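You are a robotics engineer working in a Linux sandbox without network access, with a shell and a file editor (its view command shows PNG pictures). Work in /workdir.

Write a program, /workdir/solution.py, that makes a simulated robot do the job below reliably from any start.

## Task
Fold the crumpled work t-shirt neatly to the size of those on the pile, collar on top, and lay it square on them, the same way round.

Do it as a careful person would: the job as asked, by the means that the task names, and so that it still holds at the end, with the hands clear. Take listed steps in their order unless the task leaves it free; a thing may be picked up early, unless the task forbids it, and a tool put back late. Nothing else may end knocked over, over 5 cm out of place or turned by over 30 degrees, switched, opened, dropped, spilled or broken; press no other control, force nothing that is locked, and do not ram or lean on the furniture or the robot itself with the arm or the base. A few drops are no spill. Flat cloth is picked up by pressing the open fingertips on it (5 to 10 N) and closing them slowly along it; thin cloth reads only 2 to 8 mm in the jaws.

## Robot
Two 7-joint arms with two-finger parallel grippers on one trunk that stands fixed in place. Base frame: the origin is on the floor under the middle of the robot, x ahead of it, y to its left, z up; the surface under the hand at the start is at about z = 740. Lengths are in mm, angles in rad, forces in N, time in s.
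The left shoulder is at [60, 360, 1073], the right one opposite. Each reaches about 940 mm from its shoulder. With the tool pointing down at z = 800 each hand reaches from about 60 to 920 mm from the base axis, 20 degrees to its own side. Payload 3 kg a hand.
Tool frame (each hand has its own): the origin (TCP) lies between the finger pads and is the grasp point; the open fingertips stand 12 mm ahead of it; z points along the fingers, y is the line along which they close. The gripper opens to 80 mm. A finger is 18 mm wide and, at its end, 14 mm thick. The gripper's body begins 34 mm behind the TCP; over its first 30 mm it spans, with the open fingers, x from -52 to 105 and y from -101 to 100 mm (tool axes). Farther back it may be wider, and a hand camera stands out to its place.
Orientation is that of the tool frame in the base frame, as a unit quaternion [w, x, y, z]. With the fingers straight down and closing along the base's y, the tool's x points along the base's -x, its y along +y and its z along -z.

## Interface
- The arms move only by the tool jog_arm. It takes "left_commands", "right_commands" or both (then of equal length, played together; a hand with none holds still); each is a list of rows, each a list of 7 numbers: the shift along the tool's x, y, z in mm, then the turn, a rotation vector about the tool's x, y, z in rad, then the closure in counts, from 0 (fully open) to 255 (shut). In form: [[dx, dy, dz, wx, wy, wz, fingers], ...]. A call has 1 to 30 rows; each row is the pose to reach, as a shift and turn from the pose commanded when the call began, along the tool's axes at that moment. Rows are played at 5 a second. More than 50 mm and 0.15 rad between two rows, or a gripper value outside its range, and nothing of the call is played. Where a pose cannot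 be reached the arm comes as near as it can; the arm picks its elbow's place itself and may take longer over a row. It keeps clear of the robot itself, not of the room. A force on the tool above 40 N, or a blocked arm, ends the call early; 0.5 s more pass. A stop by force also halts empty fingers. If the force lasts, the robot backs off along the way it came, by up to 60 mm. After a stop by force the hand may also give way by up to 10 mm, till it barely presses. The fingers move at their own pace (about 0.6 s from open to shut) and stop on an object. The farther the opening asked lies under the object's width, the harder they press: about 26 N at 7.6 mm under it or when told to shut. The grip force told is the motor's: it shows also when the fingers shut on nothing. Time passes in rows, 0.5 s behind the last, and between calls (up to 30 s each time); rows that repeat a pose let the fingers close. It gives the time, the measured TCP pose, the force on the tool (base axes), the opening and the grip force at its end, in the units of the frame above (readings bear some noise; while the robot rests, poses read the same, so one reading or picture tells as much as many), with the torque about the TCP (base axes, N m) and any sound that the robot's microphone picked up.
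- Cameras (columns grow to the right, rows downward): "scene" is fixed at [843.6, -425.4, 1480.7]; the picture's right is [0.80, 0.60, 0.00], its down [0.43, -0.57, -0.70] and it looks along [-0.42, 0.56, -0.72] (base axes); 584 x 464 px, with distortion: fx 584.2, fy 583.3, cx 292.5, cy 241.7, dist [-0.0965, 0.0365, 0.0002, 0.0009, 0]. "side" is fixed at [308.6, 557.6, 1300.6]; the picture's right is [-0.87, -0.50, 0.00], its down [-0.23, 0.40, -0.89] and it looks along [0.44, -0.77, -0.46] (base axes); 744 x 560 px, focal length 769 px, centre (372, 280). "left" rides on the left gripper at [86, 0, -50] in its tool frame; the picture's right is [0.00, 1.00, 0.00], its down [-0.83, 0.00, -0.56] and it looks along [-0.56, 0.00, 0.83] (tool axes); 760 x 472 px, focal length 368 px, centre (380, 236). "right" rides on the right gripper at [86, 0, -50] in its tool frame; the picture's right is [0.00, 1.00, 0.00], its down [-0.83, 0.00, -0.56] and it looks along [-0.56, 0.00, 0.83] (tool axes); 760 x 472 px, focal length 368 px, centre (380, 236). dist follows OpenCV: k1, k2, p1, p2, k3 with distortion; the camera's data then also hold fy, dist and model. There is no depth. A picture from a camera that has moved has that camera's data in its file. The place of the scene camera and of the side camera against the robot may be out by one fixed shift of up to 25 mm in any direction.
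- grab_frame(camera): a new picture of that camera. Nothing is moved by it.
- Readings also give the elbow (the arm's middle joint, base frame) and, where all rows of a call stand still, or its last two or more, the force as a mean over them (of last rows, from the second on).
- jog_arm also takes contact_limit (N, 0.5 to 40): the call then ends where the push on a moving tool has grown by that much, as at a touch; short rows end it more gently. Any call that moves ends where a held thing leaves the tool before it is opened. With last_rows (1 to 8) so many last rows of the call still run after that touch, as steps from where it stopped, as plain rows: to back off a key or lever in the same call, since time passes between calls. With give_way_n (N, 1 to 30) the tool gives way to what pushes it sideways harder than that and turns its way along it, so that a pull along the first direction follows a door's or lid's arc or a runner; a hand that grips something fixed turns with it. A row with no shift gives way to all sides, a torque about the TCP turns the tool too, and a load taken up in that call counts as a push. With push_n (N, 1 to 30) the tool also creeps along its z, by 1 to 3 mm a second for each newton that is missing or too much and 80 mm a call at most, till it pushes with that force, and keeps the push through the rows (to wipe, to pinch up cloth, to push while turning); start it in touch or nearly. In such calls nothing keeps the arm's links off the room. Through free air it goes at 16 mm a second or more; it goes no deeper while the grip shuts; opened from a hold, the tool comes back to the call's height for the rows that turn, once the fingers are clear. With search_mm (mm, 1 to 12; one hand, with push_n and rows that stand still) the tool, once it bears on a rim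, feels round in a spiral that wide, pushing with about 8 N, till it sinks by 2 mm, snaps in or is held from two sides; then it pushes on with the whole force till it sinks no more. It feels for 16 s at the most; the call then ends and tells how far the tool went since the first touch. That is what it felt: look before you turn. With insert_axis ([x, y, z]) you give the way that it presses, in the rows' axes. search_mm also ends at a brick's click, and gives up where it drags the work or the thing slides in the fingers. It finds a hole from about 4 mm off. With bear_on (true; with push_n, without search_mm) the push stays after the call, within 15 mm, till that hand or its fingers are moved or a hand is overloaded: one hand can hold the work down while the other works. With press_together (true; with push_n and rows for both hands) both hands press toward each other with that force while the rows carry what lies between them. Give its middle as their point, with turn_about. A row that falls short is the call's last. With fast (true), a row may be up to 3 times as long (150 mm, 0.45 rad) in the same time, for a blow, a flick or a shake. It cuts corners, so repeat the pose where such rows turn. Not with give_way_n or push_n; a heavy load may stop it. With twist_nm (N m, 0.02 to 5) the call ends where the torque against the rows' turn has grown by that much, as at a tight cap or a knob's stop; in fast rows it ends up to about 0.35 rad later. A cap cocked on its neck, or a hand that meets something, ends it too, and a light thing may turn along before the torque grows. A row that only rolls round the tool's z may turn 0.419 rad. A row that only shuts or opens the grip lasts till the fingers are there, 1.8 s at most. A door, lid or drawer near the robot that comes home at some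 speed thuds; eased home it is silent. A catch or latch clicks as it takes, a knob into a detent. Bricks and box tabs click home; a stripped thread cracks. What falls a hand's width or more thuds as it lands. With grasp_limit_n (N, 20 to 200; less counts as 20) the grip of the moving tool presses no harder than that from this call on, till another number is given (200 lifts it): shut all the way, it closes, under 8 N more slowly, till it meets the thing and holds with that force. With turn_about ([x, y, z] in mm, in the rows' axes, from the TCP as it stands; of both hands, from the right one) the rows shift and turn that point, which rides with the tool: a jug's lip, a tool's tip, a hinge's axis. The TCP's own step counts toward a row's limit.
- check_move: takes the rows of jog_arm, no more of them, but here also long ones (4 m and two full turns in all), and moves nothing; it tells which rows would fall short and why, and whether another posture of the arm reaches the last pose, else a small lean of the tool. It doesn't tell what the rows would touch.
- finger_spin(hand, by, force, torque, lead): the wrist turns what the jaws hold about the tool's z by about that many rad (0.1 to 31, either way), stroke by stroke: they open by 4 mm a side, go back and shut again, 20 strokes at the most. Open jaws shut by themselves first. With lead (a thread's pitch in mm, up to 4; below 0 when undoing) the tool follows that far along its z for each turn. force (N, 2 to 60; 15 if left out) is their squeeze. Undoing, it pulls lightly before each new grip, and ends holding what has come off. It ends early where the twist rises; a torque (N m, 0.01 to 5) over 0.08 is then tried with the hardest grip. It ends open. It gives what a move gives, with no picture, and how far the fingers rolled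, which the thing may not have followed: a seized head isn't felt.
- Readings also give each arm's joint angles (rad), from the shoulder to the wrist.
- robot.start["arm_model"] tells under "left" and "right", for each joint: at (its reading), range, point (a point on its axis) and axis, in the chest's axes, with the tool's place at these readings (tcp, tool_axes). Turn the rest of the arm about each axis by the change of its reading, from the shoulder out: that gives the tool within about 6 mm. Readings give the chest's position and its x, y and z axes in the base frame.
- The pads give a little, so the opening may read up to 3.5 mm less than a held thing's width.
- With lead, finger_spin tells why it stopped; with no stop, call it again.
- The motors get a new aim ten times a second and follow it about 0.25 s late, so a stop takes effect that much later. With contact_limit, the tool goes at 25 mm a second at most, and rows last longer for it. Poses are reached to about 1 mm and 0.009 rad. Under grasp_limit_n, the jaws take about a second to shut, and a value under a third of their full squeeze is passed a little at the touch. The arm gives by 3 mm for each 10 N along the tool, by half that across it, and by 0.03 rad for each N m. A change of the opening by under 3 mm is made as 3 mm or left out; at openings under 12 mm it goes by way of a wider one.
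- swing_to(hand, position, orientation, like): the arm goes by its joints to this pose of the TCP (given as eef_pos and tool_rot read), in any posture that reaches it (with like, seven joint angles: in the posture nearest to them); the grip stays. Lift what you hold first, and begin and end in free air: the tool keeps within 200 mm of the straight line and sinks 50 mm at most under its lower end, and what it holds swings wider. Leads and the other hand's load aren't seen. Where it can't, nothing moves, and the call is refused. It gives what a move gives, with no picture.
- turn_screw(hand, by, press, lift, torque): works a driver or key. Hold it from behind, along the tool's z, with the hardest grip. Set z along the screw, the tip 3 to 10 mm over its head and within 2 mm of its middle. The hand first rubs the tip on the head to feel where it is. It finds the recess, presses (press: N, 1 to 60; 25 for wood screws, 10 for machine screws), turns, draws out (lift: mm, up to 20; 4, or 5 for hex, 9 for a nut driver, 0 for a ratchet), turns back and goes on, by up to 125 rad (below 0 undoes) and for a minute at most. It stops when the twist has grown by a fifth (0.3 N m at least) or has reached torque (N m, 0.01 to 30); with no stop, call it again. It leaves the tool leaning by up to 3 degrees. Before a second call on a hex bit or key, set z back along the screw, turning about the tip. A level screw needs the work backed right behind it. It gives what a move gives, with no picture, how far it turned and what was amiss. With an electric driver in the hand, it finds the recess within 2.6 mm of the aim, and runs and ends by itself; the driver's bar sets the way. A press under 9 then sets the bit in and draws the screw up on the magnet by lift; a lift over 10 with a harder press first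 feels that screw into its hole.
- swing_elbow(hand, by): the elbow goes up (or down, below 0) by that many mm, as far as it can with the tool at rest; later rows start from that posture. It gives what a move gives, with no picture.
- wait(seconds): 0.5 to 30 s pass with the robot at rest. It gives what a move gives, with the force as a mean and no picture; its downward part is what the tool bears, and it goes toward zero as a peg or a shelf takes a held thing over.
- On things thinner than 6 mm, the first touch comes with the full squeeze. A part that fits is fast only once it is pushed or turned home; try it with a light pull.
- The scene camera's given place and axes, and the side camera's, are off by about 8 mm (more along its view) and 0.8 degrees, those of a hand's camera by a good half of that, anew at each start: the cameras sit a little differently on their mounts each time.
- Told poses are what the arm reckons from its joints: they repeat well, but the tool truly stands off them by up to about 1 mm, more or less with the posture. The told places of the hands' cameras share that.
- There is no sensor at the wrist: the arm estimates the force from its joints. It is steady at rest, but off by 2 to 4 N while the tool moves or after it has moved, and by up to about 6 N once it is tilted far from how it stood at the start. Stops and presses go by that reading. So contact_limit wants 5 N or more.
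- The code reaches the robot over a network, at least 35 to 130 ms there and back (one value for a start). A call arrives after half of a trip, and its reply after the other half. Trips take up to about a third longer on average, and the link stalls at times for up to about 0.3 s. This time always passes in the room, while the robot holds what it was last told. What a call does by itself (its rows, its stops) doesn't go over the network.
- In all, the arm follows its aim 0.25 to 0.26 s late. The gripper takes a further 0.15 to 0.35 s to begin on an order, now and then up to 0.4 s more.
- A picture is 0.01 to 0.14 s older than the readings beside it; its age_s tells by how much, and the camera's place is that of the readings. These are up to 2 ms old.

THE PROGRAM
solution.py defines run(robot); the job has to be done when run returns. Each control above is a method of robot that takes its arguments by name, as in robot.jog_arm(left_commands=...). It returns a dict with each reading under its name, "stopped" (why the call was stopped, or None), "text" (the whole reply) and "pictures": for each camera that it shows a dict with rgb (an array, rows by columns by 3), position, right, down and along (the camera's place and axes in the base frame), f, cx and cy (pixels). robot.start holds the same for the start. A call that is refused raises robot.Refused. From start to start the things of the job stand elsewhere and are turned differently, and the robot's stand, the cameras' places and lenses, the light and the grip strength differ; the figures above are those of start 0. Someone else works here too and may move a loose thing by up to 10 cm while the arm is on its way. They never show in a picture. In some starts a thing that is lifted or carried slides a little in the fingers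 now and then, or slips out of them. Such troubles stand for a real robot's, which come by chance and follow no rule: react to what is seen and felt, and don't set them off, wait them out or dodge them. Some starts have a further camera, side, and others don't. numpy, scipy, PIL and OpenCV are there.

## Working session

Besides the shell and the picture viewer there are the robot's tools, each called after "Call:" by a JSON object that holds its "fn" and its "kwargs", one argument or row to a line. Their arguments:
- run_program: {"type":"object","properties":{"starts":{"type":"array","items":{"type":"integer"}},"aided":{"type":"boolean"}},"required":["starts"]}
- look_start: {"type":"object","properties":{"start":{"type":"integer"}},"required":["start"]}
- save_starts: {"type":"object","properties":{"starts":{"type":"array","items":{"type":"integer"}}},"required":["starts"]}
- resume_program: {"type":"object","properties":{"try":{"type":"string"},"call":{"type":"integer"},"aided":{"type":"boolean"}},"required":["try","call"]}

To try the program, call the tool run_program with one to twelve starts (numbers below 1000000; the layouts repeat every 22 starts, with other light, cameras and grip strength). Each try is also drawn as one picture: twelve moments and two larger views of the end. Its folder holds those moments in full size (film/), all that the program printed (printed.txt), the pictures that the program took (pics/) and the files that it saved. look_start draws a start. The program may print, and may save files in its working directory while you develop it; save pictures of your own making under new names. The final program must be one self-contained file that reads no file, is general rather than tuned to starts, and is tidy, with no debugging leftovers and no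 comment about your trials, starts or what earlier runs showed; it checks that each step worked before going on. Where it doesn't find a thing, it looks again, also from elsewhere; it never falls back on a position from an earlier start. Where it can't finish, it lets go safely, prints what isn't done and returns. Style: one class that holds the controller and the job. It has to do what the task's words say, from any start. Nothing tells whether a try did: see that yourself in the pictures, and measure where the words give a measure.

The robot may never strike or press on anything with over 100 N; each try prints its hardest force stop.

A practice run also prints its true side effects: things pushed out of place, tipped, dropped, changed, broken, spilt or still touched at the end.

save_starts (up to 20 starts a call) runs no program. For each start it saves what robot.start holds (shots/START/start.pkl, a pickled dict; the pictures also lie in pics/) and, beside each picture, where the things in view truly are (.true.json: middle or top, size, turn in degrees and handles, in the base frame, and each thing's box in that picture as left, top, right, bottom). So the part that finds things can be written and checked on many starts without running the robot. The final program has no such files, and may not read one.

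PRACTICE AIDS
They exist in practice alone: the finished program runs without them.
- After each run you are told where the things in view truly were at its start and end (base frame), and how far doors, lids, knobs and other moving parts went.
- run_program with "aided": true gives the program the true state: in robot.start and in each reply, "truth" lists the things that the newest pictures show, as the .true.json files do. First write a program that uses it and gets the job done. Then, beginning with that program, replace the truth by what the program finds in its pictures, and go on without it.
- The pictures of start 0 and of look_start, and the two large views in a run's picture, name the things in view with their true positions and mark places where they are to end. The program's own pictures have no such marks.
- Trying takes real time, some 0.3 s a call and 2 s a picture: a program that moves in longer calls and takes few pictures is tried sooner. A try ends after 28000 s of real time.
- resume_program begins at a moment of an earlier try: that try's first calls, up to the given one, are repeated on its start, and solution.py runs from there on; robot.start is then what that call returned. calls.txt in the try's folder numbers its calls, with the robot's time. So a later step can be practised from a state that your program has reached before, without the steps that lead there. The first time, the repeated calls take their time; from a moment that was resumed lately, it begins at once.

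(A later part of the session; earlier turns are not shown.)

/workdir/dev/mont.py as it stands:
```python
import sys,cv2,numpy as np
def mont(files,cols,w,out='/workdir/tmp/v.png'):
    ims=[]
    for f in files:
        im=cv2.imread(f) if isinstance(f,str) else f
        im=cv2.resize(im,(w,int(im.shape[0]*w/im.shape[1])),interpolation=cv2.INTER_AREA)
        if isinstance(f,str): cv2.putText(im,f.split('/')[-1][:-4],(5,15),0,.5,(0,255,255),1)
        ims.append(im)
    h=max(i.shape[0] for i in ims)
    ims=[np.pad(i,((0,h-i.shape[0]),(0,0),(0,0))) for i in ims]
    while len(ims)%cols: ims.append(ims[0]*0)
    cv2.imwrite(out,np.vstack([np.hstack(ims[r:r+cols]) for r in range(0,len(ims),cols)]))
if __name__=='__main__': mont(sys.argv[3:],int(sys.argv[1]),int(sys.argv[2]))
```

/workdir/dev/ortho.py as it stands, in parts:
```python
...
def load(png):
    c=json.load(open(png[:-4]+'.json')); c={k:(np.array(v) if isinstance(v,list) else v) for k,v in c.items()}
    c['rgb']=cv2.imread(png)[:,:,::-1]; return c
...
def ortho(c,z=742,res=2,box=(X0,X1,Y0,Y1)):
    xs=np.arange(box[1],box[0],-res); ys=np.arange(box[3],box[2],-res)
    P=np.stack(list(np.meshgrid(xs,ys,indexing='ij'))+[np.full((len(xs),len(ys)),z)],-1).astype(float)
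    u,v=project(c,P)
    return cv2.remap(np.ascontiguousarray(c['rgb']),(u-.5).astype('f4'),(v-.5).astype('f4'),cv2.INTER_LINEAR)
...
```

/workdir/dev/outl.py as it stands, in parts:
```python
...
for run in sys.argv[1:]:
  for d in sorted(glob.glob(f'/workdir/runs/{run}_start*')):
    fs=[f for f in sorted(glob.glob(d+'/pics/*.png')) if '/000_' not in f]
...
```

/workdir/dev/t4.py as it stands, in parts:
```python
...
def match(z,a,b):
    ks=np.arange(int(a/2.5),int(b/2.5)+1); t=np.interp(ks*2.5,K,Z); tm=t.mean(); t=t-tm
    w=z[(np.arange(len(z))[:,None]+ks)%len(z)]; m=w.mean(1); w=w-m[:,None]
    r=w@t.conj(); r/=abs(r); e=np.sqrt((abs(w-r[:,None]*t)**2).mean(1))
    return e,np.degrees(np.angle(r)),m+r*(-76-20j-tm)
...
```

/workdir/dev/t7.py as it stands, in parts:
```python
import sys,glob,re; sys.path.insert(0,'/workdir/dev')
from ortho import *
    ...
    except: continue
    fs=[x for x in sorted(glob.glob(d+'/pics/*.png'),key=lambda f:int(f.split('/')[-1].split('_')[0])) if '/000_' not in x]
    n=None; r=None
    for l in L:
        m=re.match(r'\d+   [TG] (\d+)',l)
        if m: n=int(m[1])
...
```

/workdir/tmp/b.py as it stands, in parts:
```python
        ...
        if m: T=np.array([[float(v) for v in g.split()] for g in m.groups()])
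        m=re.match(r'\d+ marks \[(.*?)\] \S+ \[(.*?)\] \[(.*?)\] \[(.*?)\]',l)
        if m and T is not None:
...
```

View /workdir/tmp/v.png

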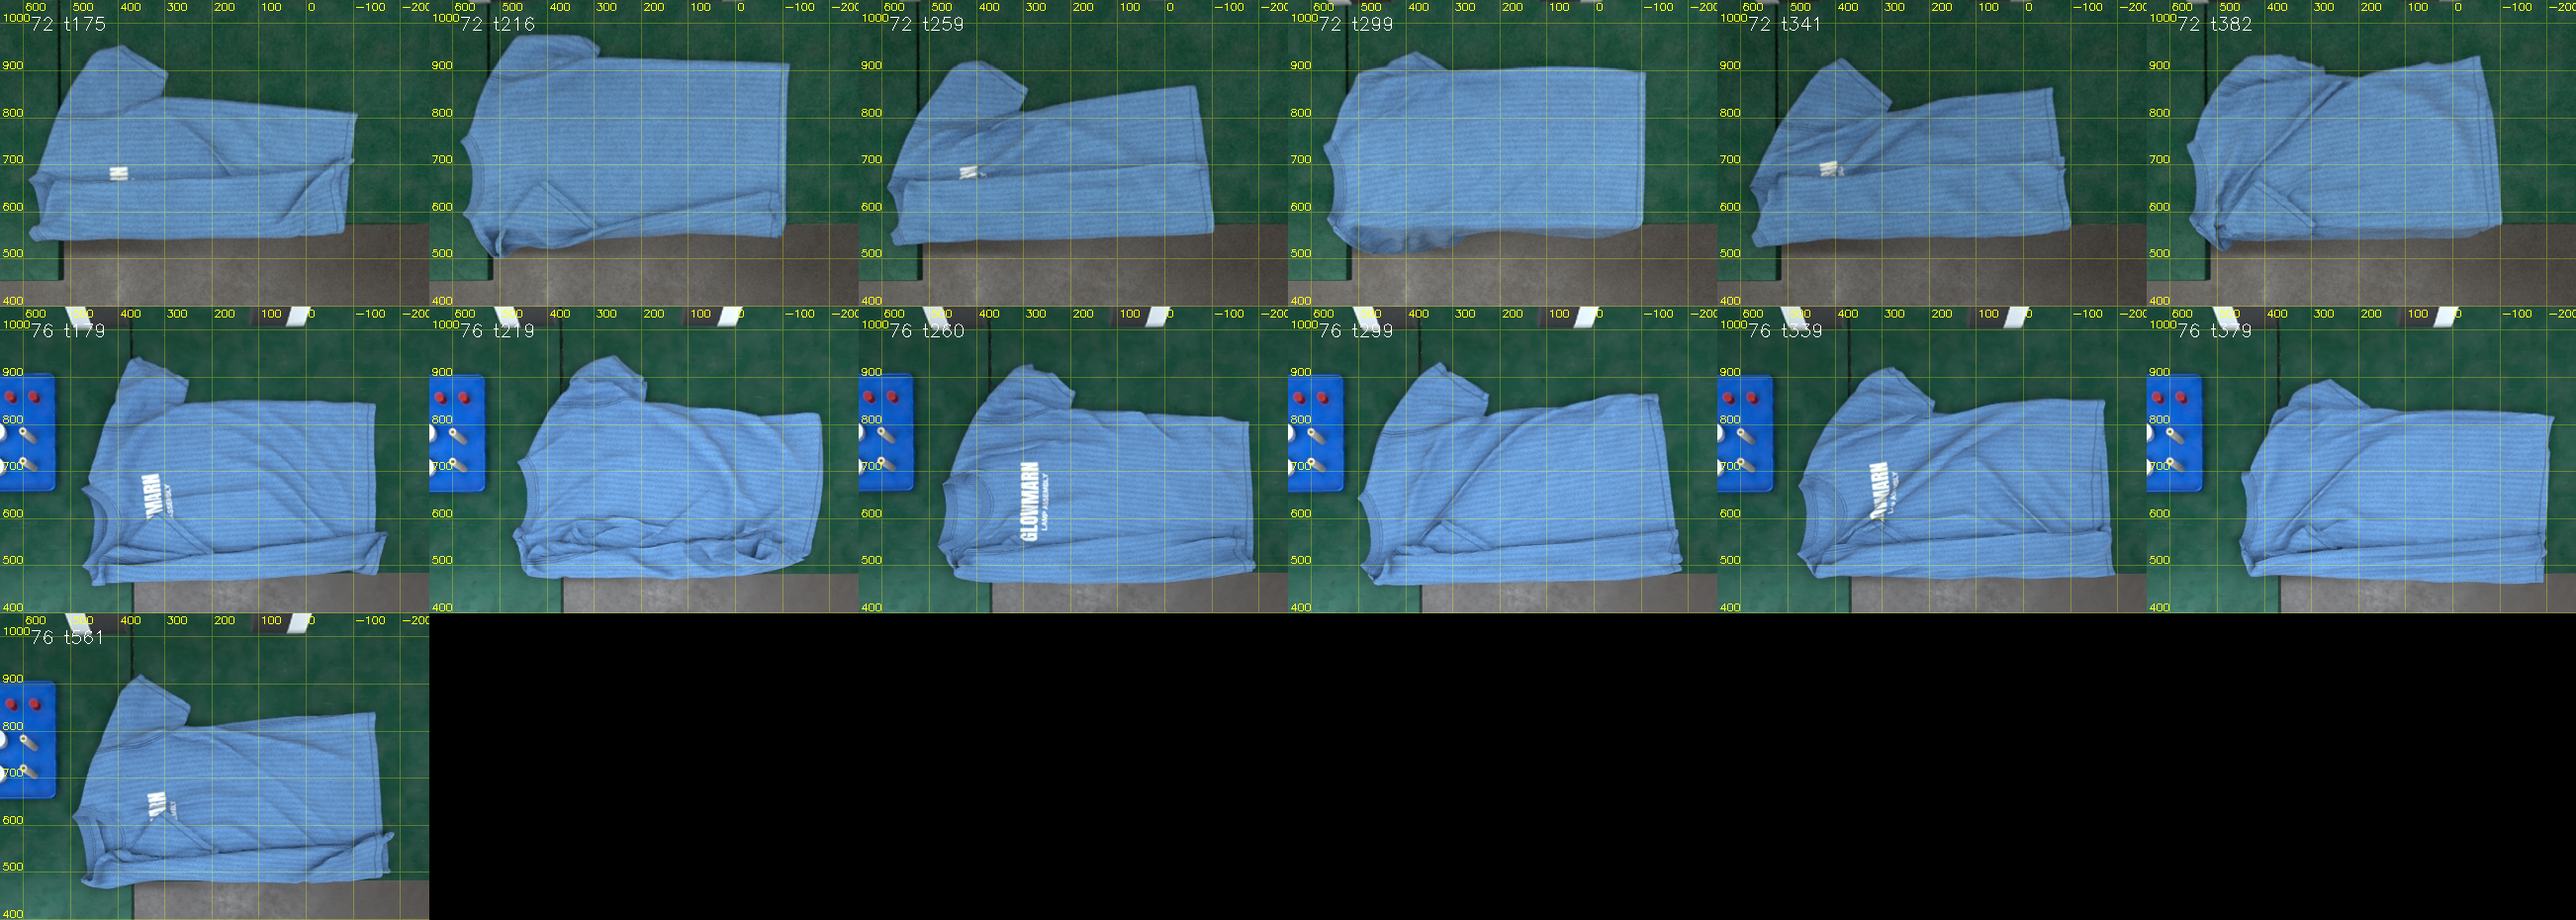

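```bash
cd /workdir; sed -n '/^132 edge target/,/^300 /p' runs/073_start76/log.txt | cut -c1-200; echo; sed -n '/^205 marks/q;/^166 marks/,$p' runs/073_start78/log.txt | cut -c1-200
```

```text
132 edge target 630 [[867 244] [-0.96 -0.29] [-73 -58 -43 -28 -13.26]]
132 shoulder [38 44]
136   . pinch l:[865 246 760] F[0, 0, 0] w39.5 r:[440 -200 775] F[3, 0, 0] w3.0 
137   . pinch l:[866 245 756] F[-3, 1, 5] w39.5 r:[440 -200 775] F[2, 0, 0] w3.0 
144   . pinch l:[866 244 756] F[-5, 0, 7] w3.0 r:[440 -200 775] F[3, -1, 1] w3.0 
149   . take_side l:[639 108 1305] F[-2, 0, -2] w2.7 r:[570 -140 800] F[0, 1, -1] w3.0 
152   . lift_by_side l:[640 384 1370] F[-2, 0, -1] w2.7 r:[642 -179 1385] F[3, 1, -3] w2.7 
154   . stretch l:[640 384 1370] F[-2, 0, -1] w2.7 r:[642 -179 1385] F[2, 1, -2] w2.7 
155   . stretch l:[640 403 1371] F[0, 0, -1] w2.7 r:[642 -180 1385] F[2, 1, -2] w2.7 
156   . stretch l:[640 403 1371] F[0, 0, 0] w2.7 r:[642 -180 1385] F[2, 1, -2] w2.7 
156 pull 583 0.3
157   . stretch l:[640 423 1371] F[-1, -1, -1] w2.7 r:[642 -180 1385] F[2, 1, -2] w2.7 
158   . stretch l:[640 423 1371] F[-1, -1, -1] w2.7 r:[642 -180 1385] F[2, 1, -2] w2.7 
158 pull 603 0.75
159   . stretch l:[640 443 1370] F[-2, -2, -1] w3.0 r:[642 -179 1385] F[2, 2, -2] w2.7 
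160   . stretch l:[640 443 1370] F[-2, -2, -2] w3.0 r:[642 -179 1385] F[2, 2, -2] w2.7 
160 pull 622 1.65
163   . lay_by_side l:[940 440 1291] F[-4, 0, -1] w3.0 r:[939 -184 1306] F[2, 1, 0] w2.7 
168   . lay_by_side l:[458 443 775] F[0, -2, 0] w3.0 r:[412 -179 772] F[3, 3, -1] w2.7 
172   . lay_by_side l:[505 440 773] F[0, -1, 1] w3.0 r:[560 -182 773] F[1, 1, 1] w2.7 
173   . let_go l:[505 440 773] F[0, 0, 0] w33.8 r:[560 -181 772] F[3, -1, 1] w34.6 
174   . let_go l:[505 440 862] F[0, 1, 0] w33.8 r:[560 -181 862] F[3, 0, 0] w34.6 
179   T 13 [[570 -173 742] [845 -148 742] [927 368 741] [603 329 746]] neck [574 456 742] open 0.69 top 781 box 
179 neck [3.68 [[662 476] [500 476]]]
179 marks [587 476] [794 432] [844 -146] area 240468
179 white 2884
187   . pinch l:[787 417 760] F[-1, 0, 1] w39.9 r:[828 -130 760] F[2, 0, 1] w39.5 
188   . pinch l:[787 417 756] F[-3, 0, 6] w39.9 r:[830 -130 756] F[0, 0, 7] w39.5 
195   . pinch l:[788 416 755] F[-2, -1, 7] w3.4 r:[830 -128 756] F[1, 3, 6] w4.2 
198   . turn_face_down l:[622 417 1146] F[-1, 0, -1] w3.0 r:[619 -131 1144] F[3, 1, 1] w3.8 
200   . lift_by_side l:[641 432 1372] F[-2, -7, 0] w3.8 r:[638 -178 1387] F[2, 8, 1] w4.2 
202   . lay_by_side l:[939 436 1292] F[-3, -8, 0] w4.2 r:[938 -182 1308] F[1, 8, 0] w4.2 
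208   . lay_by_side l:[452 433 772] F[-1, -9, 0] w4.2 r:[417 -183 776] F[5, 9, 1] w4.2 
210   . lay_by_side l:[513 436 772] F[0, -9, 1] w4.2 r:[552 -182 772] F[1, 10, 2] w4.2 
212   . let_go l:[512 437 772] F[1, 0, 1] w35.0 r:[552 -182 772] F[2, 0, 1] w33.8 
214   . let_go l:[511 438 862] F[-1, 1, 0] w35.0 r:[552 -184 860] F[3, 0, 0] w33.8 
219   T 14 [[813 -164 741] [572 -76 756] [565 353 745] [918 295 746]] neck [652 447 742] open 0.68 top 782 box 
219 neck [2.88 [[720 462] [564 474]]]
219 marks [645 468] [840 390] [822 -177] area 238048
219 white 0
219 flat [-171 -171 -175 -167 -147] [225 297 199 187 177] [177 -645]
226   . pinch l:[833 375 760] F[-1, 1, 1] w39.9 r:[807 -162 760] F[2, -1, 1] w39.9 
228   . pinch l:[834 375 755] F[-3, 0, 5] w39.9 r:[808 -161 756] F[0, 0, 6] w39.9 
234   . pinch l:[835 374 755] F[0, -1, 7] w2.7 r:[808 -160 756] F[4, 3, 4] w4.2 
238   . turn_face_down l:[621 376 1147] F[-2, 0, -1] w2.7 r:[622 -161 1147] F[2, 0, 0] w4.2 
240   . lift_by_side l:[641 432 1371] F[-2, -7, 0] w2.7 r:[639 -179 1385] F[2, 8, 0] w4.2 
243   . lay_by_side l:[939 437 1292] F[-3, -8, -1] w2.7 r:[939 -181 1307] F[0, 9, -1] w4.2 
248   . lay_by_side l:[444 435 775] F[0, -10, 0] w2.7 r:[411 -184 775] F[2, 9, 0] w4.2 
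251   . lay_by_side l:[518 437 773] F[0, -10, 2] w2.7 r:[560 -181 772] F[2, 9, 0] w4.2 
254   . let_go l:[518 437 772] F[0, -1, 1] w34.6 r:[560 -181 772] F[2, 0, 1] w34.2 
255   . let_go l:[517 440 862] F[0, -1, 0] w34.6 r:[558 -184 861] F[2, -2, 1] w34.2 
260   T 15 [[560 -164 746] [771 -168 742] [910 300 741] [549 341 745]] neck [597 472 742] open 0.7 top 779 box 
260 neck [4 None]
260 marks None [778 426] [806 -178] area 244996
260 white 5408
268   . pinch l:[771 410 760] F[-1, 0, 0] w39.5 r:[791 -162 760] F[4, 2, 2] w40.3 
269   . pinch l:[772 410 754] F[-6, -1, 8] w39.5 r:[792 -162 756] F[0, -1, 5] w39.9 
276   . pinch l:[773 409 754] F[-1, -2, 7] w3.0 r:[792 -160 755] F[2, 3, 8] w3.4 
279   . turn_face_down l:[621 411 1145] F[0, 0, -3] w3.0 r:[622 -160 1144] F[3, 1, -1] w3.0 
281   . lift_by_side l:[639 434 1371] F[-2, -3, -1] w3.0 r:[638 -182 1386] F[1, 1, -1] w3.0 
283   . lay_by_side l:[940 438 1292] F[-4, -2, -1] w3.0 r:[939 -181 1308] F[2, 2, 1] w3.0 
288   . lay_by_side l:[450 436 774] F[0, -2, 0] w3.0 r:[413 -185 776] F[4, 3, 0] w3.0 
291   . lay_by_side l:[512 436 773] F[0, -2, 0] w3.0 r:[554 -182 772] F[3, 2, 1] w3.0 
293   . let_go l:[512 436 772] F[0, 0, 0] w34.2 r:[554 -182 772] F[4, 0, 2] w34.2 
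294   . let_go l:[512 437 861] F[1, 0, -1] w34.2 r:[555 -182 862] F[4, 0, -1] w34.2 
299   T 16 [[829 -147 742] [550 -179 748] [583 337 754] [915 354 741]] neck [574 481 742] open 0.73 top 778 box 
299 neck [2.41 [[642 502] [500 496]]]
299 marks [567 499] [774 458] [864 -134] area 254716
299 white 0
299 flat [-109 -103 -101 -99 -95] [305 335 267 279 299] [297 -632]
307   . pinch l:[767 442 760] F[-1, 1, 1] w40.3 r:[847 -118 760] F[2, 1, 1] w40.3 
308   . pinch l:[767 442 755] F[-2, 1, 4] w39.9 r:[849 -118 757] F[-1, -2, 9] w40.3 
315   . pinch l:[768 442 754] F[1, 0, 7] w3.0 r:[850 -117 757] F[1, 0, 9] w3.0 
318   . turn_face_down l:[621 443 1144] F[-1, 0, -2] w2.7 r:[621 -120 1145] F[3, -1, -2] w2.7 
320   . lift_by_side l:[639 435 1373] F[-2, -2, -1] w2.7 r:[640 -181 1385] F[2, 3, -3] w3.0 
323   . lay_by_side l:[940 437 1292] F[-2, -2, 0] w2.7 r:[940 -183 1308] F[2, 2, 0] w3.0 
328   . lay_by_side l:[443 434 773] F[0, -2, 0] w2.7 r:[410 -183 771] F[4, 2, 1] w3.0 
331   . lay_by_side l:[520 437 772] F[-1, -2, 1] w2.7 r:[561 -181 773] F[2, 3, 1] w3.0 
333   . let_go l:[520 437 772] F[-1, 0, 0] w34.6 r:[561 -182 772] F[2, 0, 1] w34.2 
334   . let_go l:[519 437 862] F[0, 1, -1] w34.6 r:[562 -182 861] F[4, 1, -1] w34.2 
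339   T 17 [[534 -175 752] [787 -179 742] [911 301 741] [587 331 761]] neck [592 467 742] open 0.71 top 779 box 
339 neck [1.58 [[670 478] [526 480]]]
339 marks [595 479] [798 420] [852 -172] area 246200
339 white 3472
347   . pinch l:[791 405 759] F[-1, 0, 0] w39.5 r:[836 -157 760] F[1, 0, 0] w40.3 
348   . pinch l:[792 405 754] F[-4, 0, 7] w39.9 r:[836 -157 756] F[-1, 0, 7] w40.3 
355   . pinch l:[793 404 754] F[-4, -1, 9] w3.0 r:[838 -155 756] F[1, 1, 7] w4.2 
358   . turn_face_down l:[622 405 1144] F[-2, 0, -1] w2.7 r:[620 -155 1143] F[2, 2, -1] w3.8 
360   . lift_by_side l:[639 433 1373] F[-2, -6, -1] w3.8 r:[638 -180 1387] F[3, 6, 1] w3.8 
362   . lay_by_side l:[940 436 1290] F[-2, -6, -1] w4.2 r:[940 -182 1305] F[2, 5, 0] w3.8 
368   . lay_by_side l:[453 435 773] F[-1, -6, 0] w4.6 r:[416 -184 776] F[5, 7, 2] w3.8 
370   . lay_by_side l:[512 436 773] F[-1, -4, 0] w4.2 r:[552 -181 772] F[3, 6, 2] w3.8 
373   . let_go l:[512 436 773] F[-1, 2, -1] w34.2 r:[551 -181 772] F[2, -1, 2] w34.6 
374   . let_go l:[511 438 862] F[0, 0, 0] w34.2 r:[552 -183 861] F[3, -2, 0] w34.6 
379   T 18 [[750 -189 741] [518 -196 748] [574 329 753] [874 297 741]] neck [628 442 742] open 0.68 top 783 box 
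379 neck [3.51 [[690 450] [552 454]]]
379 marks [615 452] [814 384] [816 -215] area 237500
379 white 0
379 flat [-135 -143 -145 -151 -153] [227 265 215 217 211] [201 -667]
379 TROUBLE the shirt does not come to lie smooth and face down
381   . free_hands l:[560 240 1330] F[-1, 0, 0] w80.2 r:[400 -540 1150] F[3, 0, 1] w34.6 
386   . free_hands l:[400 540 1150] F[-1, 1, 1] w80.2 r:[400 -540 1150] F[4, -1, 1] w80.2 
389   T 19 [[750 -189 741] [518 -196 748] [574 329 753] [874 297 741]] neck [628 442 742] open 0.68 top 783 box 
389 neck [3.5 None]
389 heap 1 [548 427]
394   . pinch l:[550 425 764] F[-1, 0, 0] w50.2 r:[400 -540 1150] F[2, 0, 2] w80.2 
395   . pinch l:[549 426 755] F[-2, 0, 5] w50.2 r:[400 -540 1150] F[2, 0, 2] w80.2 
398   . pinch l:[550 426 755] F[-2, 1, 7] w2.3 r:[400 -540 1150] F[2, 1, 2] w80.2 
398   . spread l:[548 427 812] F[-2, 0, -1] w2.3 r:[400 -540 1150] F[2, 0, 0] w80.2 
402   T 20 [[750 -189 741] [518 -196 748] [572 327 769] [874 297 741]] neck [605 433 759] open 0.67 top 812 box 
402 pile [[764 -610] 0.87]
402 edge 482 near 472 hem -200
410   . hang_and_trail l:[580 -30 1541] F[-2, 2, -2] w2.3 r:[400 -540 1150] F[2, -1, 2] w80.2 
411   . hang_and_trail l:[580 -30 1540] F[-2, 1, -2] w2.3 r:[400 -540 1150] F[2, -1, 1] w80.2 
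415   . hang_and_trail l:[579 399 1249] F[-2, 1, -1] w2.3 r:[400 -540 1150] F[4, -1, 1] w80.2 
418   T 21 [[622 10 744] [572 121 746] [535 360 1035] [656 346 811]] neck [602 410 1175] open 0.18 top 1252 box [[642 423 932] [598 453 1070] [469 133 734] [622 10 744]]
418 tail right [604 0.93]
422   . pinch l:[579 399 1249] F[-2, 0, -1] w2.3 r:[608 13.9 760] F[2, 1, 1] w35.7 
423   . pinch l:[579 399 1249] F[-2, 0, -1] w2.3 r:[608 14.6 755] F[1, -1, 5] w35.7 
430   . pinch l:[579 399 1249] F[-2, 0, -1] w2.3 r:[609 14.7 755] F[5, -2, 7] w8.0 
431   . spread l:[579 399 1248] F[-2, 1, -2] w2.3 r:[607 15.5 870] F[4, 1, 0] w0.0 stopped in row 3 (right hand): the held thing left the tool; the commanded pose is now the measured one
431 TROUBLE a move was stopped: stopped in row 3 (right hand): the held thing left the tool; the commanded pose is now the measured one
433   . free_hands l:[579 399 1248] F[-2, 1, -1] w2.3 r:[607 16 870] F[3, 1, 0] w79.8 
434   . free_hands l:[579 399 1248] F[-2, 1, -2] w2.3 r:[607 14.9 1000] F[4, 0, 0] w79.8 
441   . hang_and_trail l:[580 -30 1539] F[-1, 1, -2] w2.3 r:[401 -540 1150] F[4, 1, 2] w79.8 
442   . hang_and_trail l:[579 -30 1539] F[-2, 1, -2] w2.3 r:[401 -540 1150] F[4, 1, 2] w79.8 
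446   . hang_and_trail l:[579 399 1249] F[-2, 1, -1] w2.3 r:[401 -540 1150] F[2, -1, 0] w79.8 
449   T 22 [[606 14 746] [558 129 742] [525 351 1027] [646 353 808]] neck [601 410 1175] open 0.18 top 1252 box [[661 390 765] [584 446 1053] [476 103 754] [613 19 742]]
449 tail right [588 2.93]
453   . pinch l:[579 399 1249] F[-3, 0, -2] w2.3 r:[592 16.6 761] F[1, 2, 2] w36.1 
454   . pinch l:[579 399 1249] F[-3, 0, -2] w2.3 r:[592 17.1 755] F[1, 0, 5] w35.7 
460   . pinch l:[579 399 1249] F[-3, 0, -2] w2.3 r:[594 17.8 755] F[4, -1, 8] w5.7 
462   . spread l:[579 399 1249] F[-2, 0, -2] w2.3 r:[592 17.8 870] F[3, -1, 1] w3.8 
464   . spread l:[579 399 1249] F[-2, 0, 0] w79.8 r:[592 17.8 870] F[3, -1, 1] w3.8 
471   . hang_and_trail l:[400 540 1150] F[-1, 1, 0] w79.8 r:[577 189 1540] F[2, 1, -2] w3.4 
472   . hang_and_trail l:[400 540 1150] F[-1, 0, 0] w79.8 r:[577 189 1540] F[2, 1, -1] w3.4 
476   . hang_and_trail l:[400 540 1150] F[-1, 1, 0] w79.8 r:[579 -238 1249] F[1, 0, 2] w3.4 
478   T 23 [[587 -242 1237] [631 -231 814] [519 189 758] [658 -66 749]] neck [632 117 742] open 0.17 top 1251 box [[633 -247 821] [649 179 748] [514 193 768] [556 -257 805]]
478 tail left [518 192]
482   . pinch l:[522 180 760] F[0, 1, 0] w36.5 r:[580 -239 1249] F[3, 1, 0] w3.4 
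483   . pinch l:[522 179 754] F[0, 2, 7] w36.5 r:[580 -239 1249] F[2, 0, 0] w3.4 
485   . pinch l:[524 179 755] F[3, 1, 6] w4.9 r:[580 -239 1249] F[2, 0, 0] w3.4 
489   . lay_diagonal l:[639 408 1278] F[-2, 1, 0] w4.9 r:[640 -199 1280] F[2, -1, 0] w3.4 
490   . stretch l:[638 408 1277] F[-2, 1, 0] w4.9 r:[640 -200 1280] F[2, 2, 1] w3.4 
491   . stretch l:[638 438 1277] F[-2, 0, -1] w4.9 r:[640 -200 1280] F[2, 2, 1] w3.4 
493   . stretch l:[638 438 1277] F[-2, 0, -1] w4.9 r:[640 -200 1280] F[2, 2, 1] w3.4 
493 pull 638 0.6
494   . stretch l:[639 468 1277] F[-3, -1, -2] w4.9 r:[640 -200 1280] F[1, 1, 0] w3.4 
495   . stretch l:[639 468 1277] F[-3, -1, -2] w4.9 r:[640 -199 1280] F[1, 1, 0] w3.4 
495 pull 667 0.5
496   . stretch l:[638 498 1277] F[-3, -1, -1] w4.9 r:[640 -200 1280] F[1, 1, 0] w3.4 
497   . stretch l:[638 498 1277] F[-3, -1, -1] w4.9 r:[640 -199 1280] F[1, 1, 0] w3.4 
497 pull 698 0.6
499   . stretch l:[639 528 1278] F[-3, -1, -1] w4.9 r:[640 -200 1280] F[1, 2, 0] w3.4 
500   . stretch l:[639 528 1277] F[-3, 0, -1] w4.9 r:[640 -199 1280] F[1, 2, 0] w3.4 
500 pull 727 0.5
501   . stretch l:[638 558 1277] F[-3, -1, 0] w4.9 r:[640 -199 1280] F[1, 2, 0] w3.4 
502   . stretch l:[639 558 1277] F[-3, -1, 0] w4.9 r:[640 -199 1280] F[2, 2, 0] w3.4 
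502 pull 758 1.2
505   . lay_diagonal l:[901 558 1269] F[-3, 0, -1] w4.6 r:[900 -200 1272] F[3, 1, 0] w3.4 
510   . lay_diagonal l:[440 555 774] F[-1, 0, 0] w4.6 r:[442 -201 774] F[3, 0, 0] w3.4 
512   . let_go l:[440 556 774] F[-1, 0, 0] w34.6 r:[442 -201 774] F[5, 1, 0] w3.4 
513   . let_go l:[440 556 864] F[-1, 1, 0] w34.6 r:[442 -200 774] F[1, 1, 1] w3.4 
516   T 24 [[443 -204 760] [739 107 744] [428 556 763] [883 70 752]] neck [729 404 742] open 0.54 top 779 box 
516 neck [3.5 None]
516 edge target 630 [[818 286] [-0.9 -0.43] [-65 -50 -35 -19.68 -4.68]]
516 shoulder [41 50]
521   . pinch l:[818 287 761] F[-1, 0, 2] w39.5 r:[442 -201 774] F[4, 0, -1] w3.4 
522   . pinch l:[818 286 755] F[-1, 0, 2] w39.5 r:[442 -201 774] F[4, 0, -1] w3.4 
524   . pinch l:[818 286 754] F[-4, 0, 7] w2.7 r:[442 -201 774] F[4, 0, -1] w3.4 
530   . take_side l:[640 110 1306] F[-2, 0, -2] w2.7 r:[570 -141 798] F[3, 2, 2] w3.4 
534   . lift_by_side l:[639 382 1371] F[-2, 0, -1] w2.7 r:[640 -183 1384] F[3, 0, 0] w3.4 
535   . stretch l:[639 382 1371] F[-2, 0, -1] w2.7 r:[640 -183 1384] F[3, 0, 0] w3.4 
536   . stretch l:[638 403 1372] F[-2, -1, 0] w2.7 r:[640 -183 1384] F[2, 0, 0] w3.4 
537   . stretch l:[638 403 1372] F[-2, -1, 0] w2.7 r:[640 -183 1384] F[2, 0, 0] w3.4 
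537 pull 585 0.6
538   . stretch l:[639 422 1371] F[-3, 0, -1] w2.7 r:[640 -183 1384] F[2, 1, 0] w3.4 
540   . stretch l:[639 422 1371] F[-3, 0, -1] w2.7 r:[640 -183 1384] F[2, 1, 0] w3.4 
540 pull 606 0.5
541   . stretch l:[639 442 1371] F[-2, -2, -2] w2.7 r:[640 -183 1384] F[2, 0, 0] w3.4 
542   . stretch l:[639 442 1371] F[-2, -2, -1] w2.7 r:[640 -183 1384] F[2, 0, 0] w3.4 
542 pull 625 1
544   . lay_by_side l:[940 444 1292] F[-3, 0, -2] w2.7 r:[940 -181 1305] F[1, 1, 2] w3.0 
550   . lay_by_side l:[457 440 776] F[0, -1, 0] w2.7 r:[408 -181 774] F[2, 1, -2] w3.0 
553   . lay_by_side l:[505 442 773] F[-2, -1, 1] w2.7 r:[561 -181 773] F[2, 1, 0] w3.0 
554   . let_go l:[504 442 772] F[-2, 0, 1] w34.6 r:[561 -182 772] F[3, 0, 0] w33.8 
556   . let_go l:[506 443 862] F[-2, 0, 0] w34.6 r:[561 -182 863] F[2, 0, 2] w33.8 
561   T 25 [[576 -161 746] [838 -145 752] [904 372 742] [616 323 753]] neck [545 475 742] open 0.67 top 789 box 
561 neck [2.51 [[618 497] [482 478]]]
561 marks [544 487] [750 451] [840 -146] area 231340
561 white 1492
570   . pinch l:[742 436 761] F[-1, 0, 1] w39.5 r:[825 -128 760] F[3, 0, 1] w39.9 
572   . pinch l:[742 436 756] F[-1, 0, 4] w39.5 r:[826 -128 756] F[1, -1, 5] w39.9 
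579   . pinch l:[743 435 754] F[-3, -2, 7] w2.7 r:[826 -127 756] F[0, 2, 7] w3.0 
582   . turn_face_down l:[621 435 1145] F[-2, 0, -3] w2.7 r:[621 -129 1144] F[2, 0, -1] w2.7 
584   . lift_by_side l:[639 434 1372] F[-3, -4, -1] w3.0 r:[639 -182 1387] F[4, 2, 0] w2.7 
586   . lay_by_side l:[940 437 1292] F[-3, -3, -3] w3.0 r:[939 -181 1308] F[1, 3, 2] w2.7 
592   . lay_by_side l:[454 433 771] F[-1, -4, 0] w2.7 r:[418 -181 772] F[4, 2, 1] w2.7 
594   . lay_by_side l:[512 437 773] F[-1, -3, 0] w2.7 r:[553 -182 773] F[2, 4, 1] w2.7 
600   . let_go l:[510 437 772] F[-1, 0, 0] w34.6 r:[552 -184 772] F[2, 1, 1] w34.6 
Traceback (most recent call last):
  File "solution.py", line 1026, in run
    try: plan(d); print('ok',round(d.state['clock']),round(time.time()-d.t0))
         ~~~~^^^
  File "solution.py", line 1030, in plan
    def plan(d): d.run()
                 ~~~~~^^
  File "solution.py", line 970, in run
    self.fold_and_stack()
    ~~~~~~~~~~~~~~~~~~~^^
  File "solution.py", line 955, in fold_and_stack
    self.fold_far_side(*self.open_out())
                        ~~~~~~~~~~~~~^^
  File "solution.py", line 944, in open_out
    return self.turn_face_down()
           ~~~~~~~~~~~~~~~~~~~^^
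  File "solution.py", line 678, in turn_face_down
    self.lay_by_side(span, 195, min(self.near + HALF_WIDTH, np.inf if face_up else 600))
    ~~~~~~~~~~~~~~~~^^^^^^^^^^^^^^^^^^^^^^^^^^^^^^^^^^^^^^^^^^^^^^^^^^^^^^^^^^^^^^^^^^^^
  File "solution.py", line 637, in lay_by_side
    self.let_go(*HANDS)
    ~~~~~~~~~~~^^^^^^^^
  File "solution.py", line 273, in let_go
    self.move(**{h: [(self.shift(h, 0, 0, 90),)] for h in hands})
    ~~~~~~~~~^^^^^^^^^^^^^^^^^^^^^^^^^^^^^^^^^^^^^^^^^^^^^^^^^^^^
  File "solution.py", line 191, in move
    self.jog(**commands)
    ~~~~~~~~^^^^^^^^^^^^
  File "solution.py", line 1007, in jog
    if s.state['clock']>s.limit: raise TimeoutError('dev limit')
                                 ^^^^^^^^^^^^^^^^^^^^^^^^^^^^^^^
TimeoutError: dev limit

166 marks [585 496] [790 446] [824 -180] area 256500
166 white 3464
173   . pinch l:[783 431 760] F[1, 1, 1] w39.9 r:[809 -164 761] F[0, -2, 0] w39.5 
174   . pinch l:[783 431 755] F[-1, 0, 5] w39.9 r:[810 -164 756] F[-6, -2, 7] w39.3 
182   . pinch l:[786 429 755] F[-1, -3, 7] w4.2 r:[810 -161 756] F[-1, 3, 6] w4.0 
185   . turn_face_down l:[620 431 1143] F[0, 0, -3] w4.2 r:[622 -162 1144] F[0, 0, -3] w3.8 
187   . lift_by_side l:[638 434 1373] F[1, -1, -2] w4.2 r:[640 -182 1387] F[0, 2, -1] w3.8 
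190   . lay_by_side l:[940 436 1292] F[0, -2, -2] w4.2 r:[938 -181 1307] F[0, 4, 0] w4.0 
195   . lay_by_side l:[446 435 773] F[1, -1, -1] w4.2 r:[413 -180 773] F[0, 3, -1] w3.8 
197   . lay_by_side l:[508 435 773] F[0, -1, 1] w4.2 r:[549 -182 772] F[-1, 3, 0] w3.8 
199   . let_go l:[508 436 773] F[-1, 2, 1] w34.2 r:[548 -183 772] F[-2, 0, -3] w34.8 
200   . let_go l:[507 435 863] F[0, 0, 0] w34.2 r:[549 -183 862] F[-2, 0, -1] w34.8 
205   T 14 [[836 -173 742] [560 -165 746] [569 341 758] [924 356 741]] neck [590 485 742] open 0.76 top 780 box 
205 neck [1.18 [[664 513] [514 501]]]
```

View /workdir/runs/073_start76/film.png

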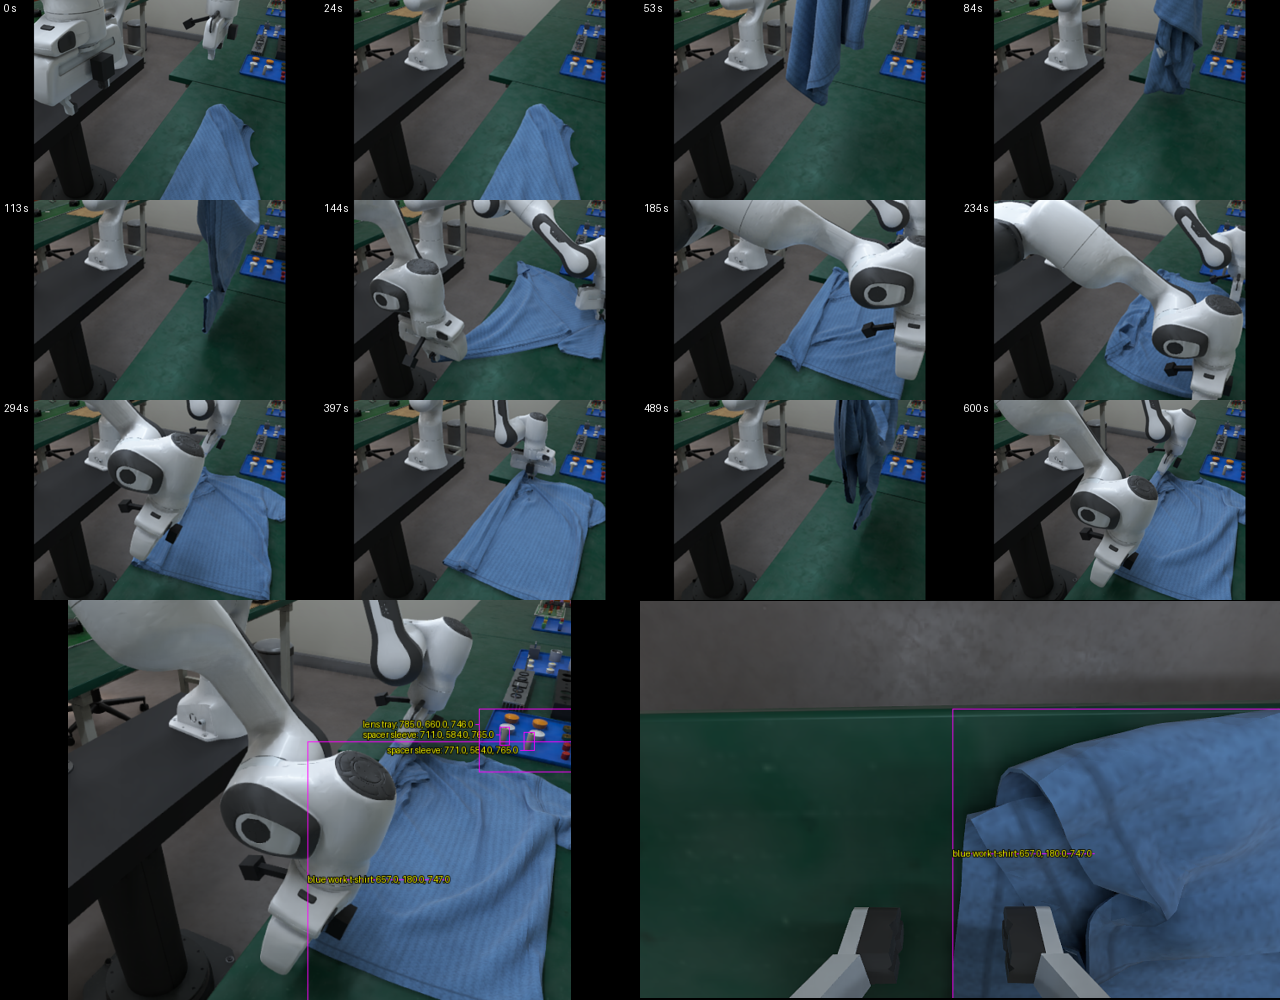

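```bash
cd /workdir; cat > dev/lays.py <<'E'
"""lays.py RUN: first two 'marks' pictures of each start, contrast stretched"""
import sys,glob,re; sys.path.insert(0,'/workdir/dev')
from ortho import *
from mont import mont
ims=[]; box=(400,1000,-230,570); res=2.0
for run in sys.argv[1].split(','):
  for d in sorted(glob.glob(f'/workdir/runs/{run}_start*'),key=lambda d:int(d.split('start')[-1])):
    if len(sys.argv)>3 and d.split('start')[-1] not in sys.argv[3].split(','): continue
    L=open(d+'/log.txt').read().splitlines(); fs=[f for f in sorted(glob.glob(d+'/pics/*.png'),key=lambda f:int(f.split('/')[-1].split('_')[0])) if '/000_' not in f]
    hits=[]
    for l in L:
        m=re.match(r'\d+   [TG] (\d+)',l)
        if m: n=int(m[1])
        elif re.match(r'\d+ marks',l): hits.append(n)
    for k in map(int,sys.argv[2].split(',')):
        if k>=len(hits): continue
        im=ortho(load(fs[hits[k]-1]),745,res,box)[:,:,2].astype(float); m=np.median(im[100:200,150:300])
        im=cv2.cvtColor(np.clip((im/m-1)*400+150,0,255).astype('u1'),cv2.COLOR_GRAY2BGR)
        s=int(d.split('start')[-1]); cv2.putText(im,f'{s} L{s%22} #{k}',(5,20),0,.6,(0,255,255),1); ims.append(im)
mont(ims,6,ims[0].shape[1])
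E
python3 dev/lays.py 073 0,1
```

```text
(no output)
```

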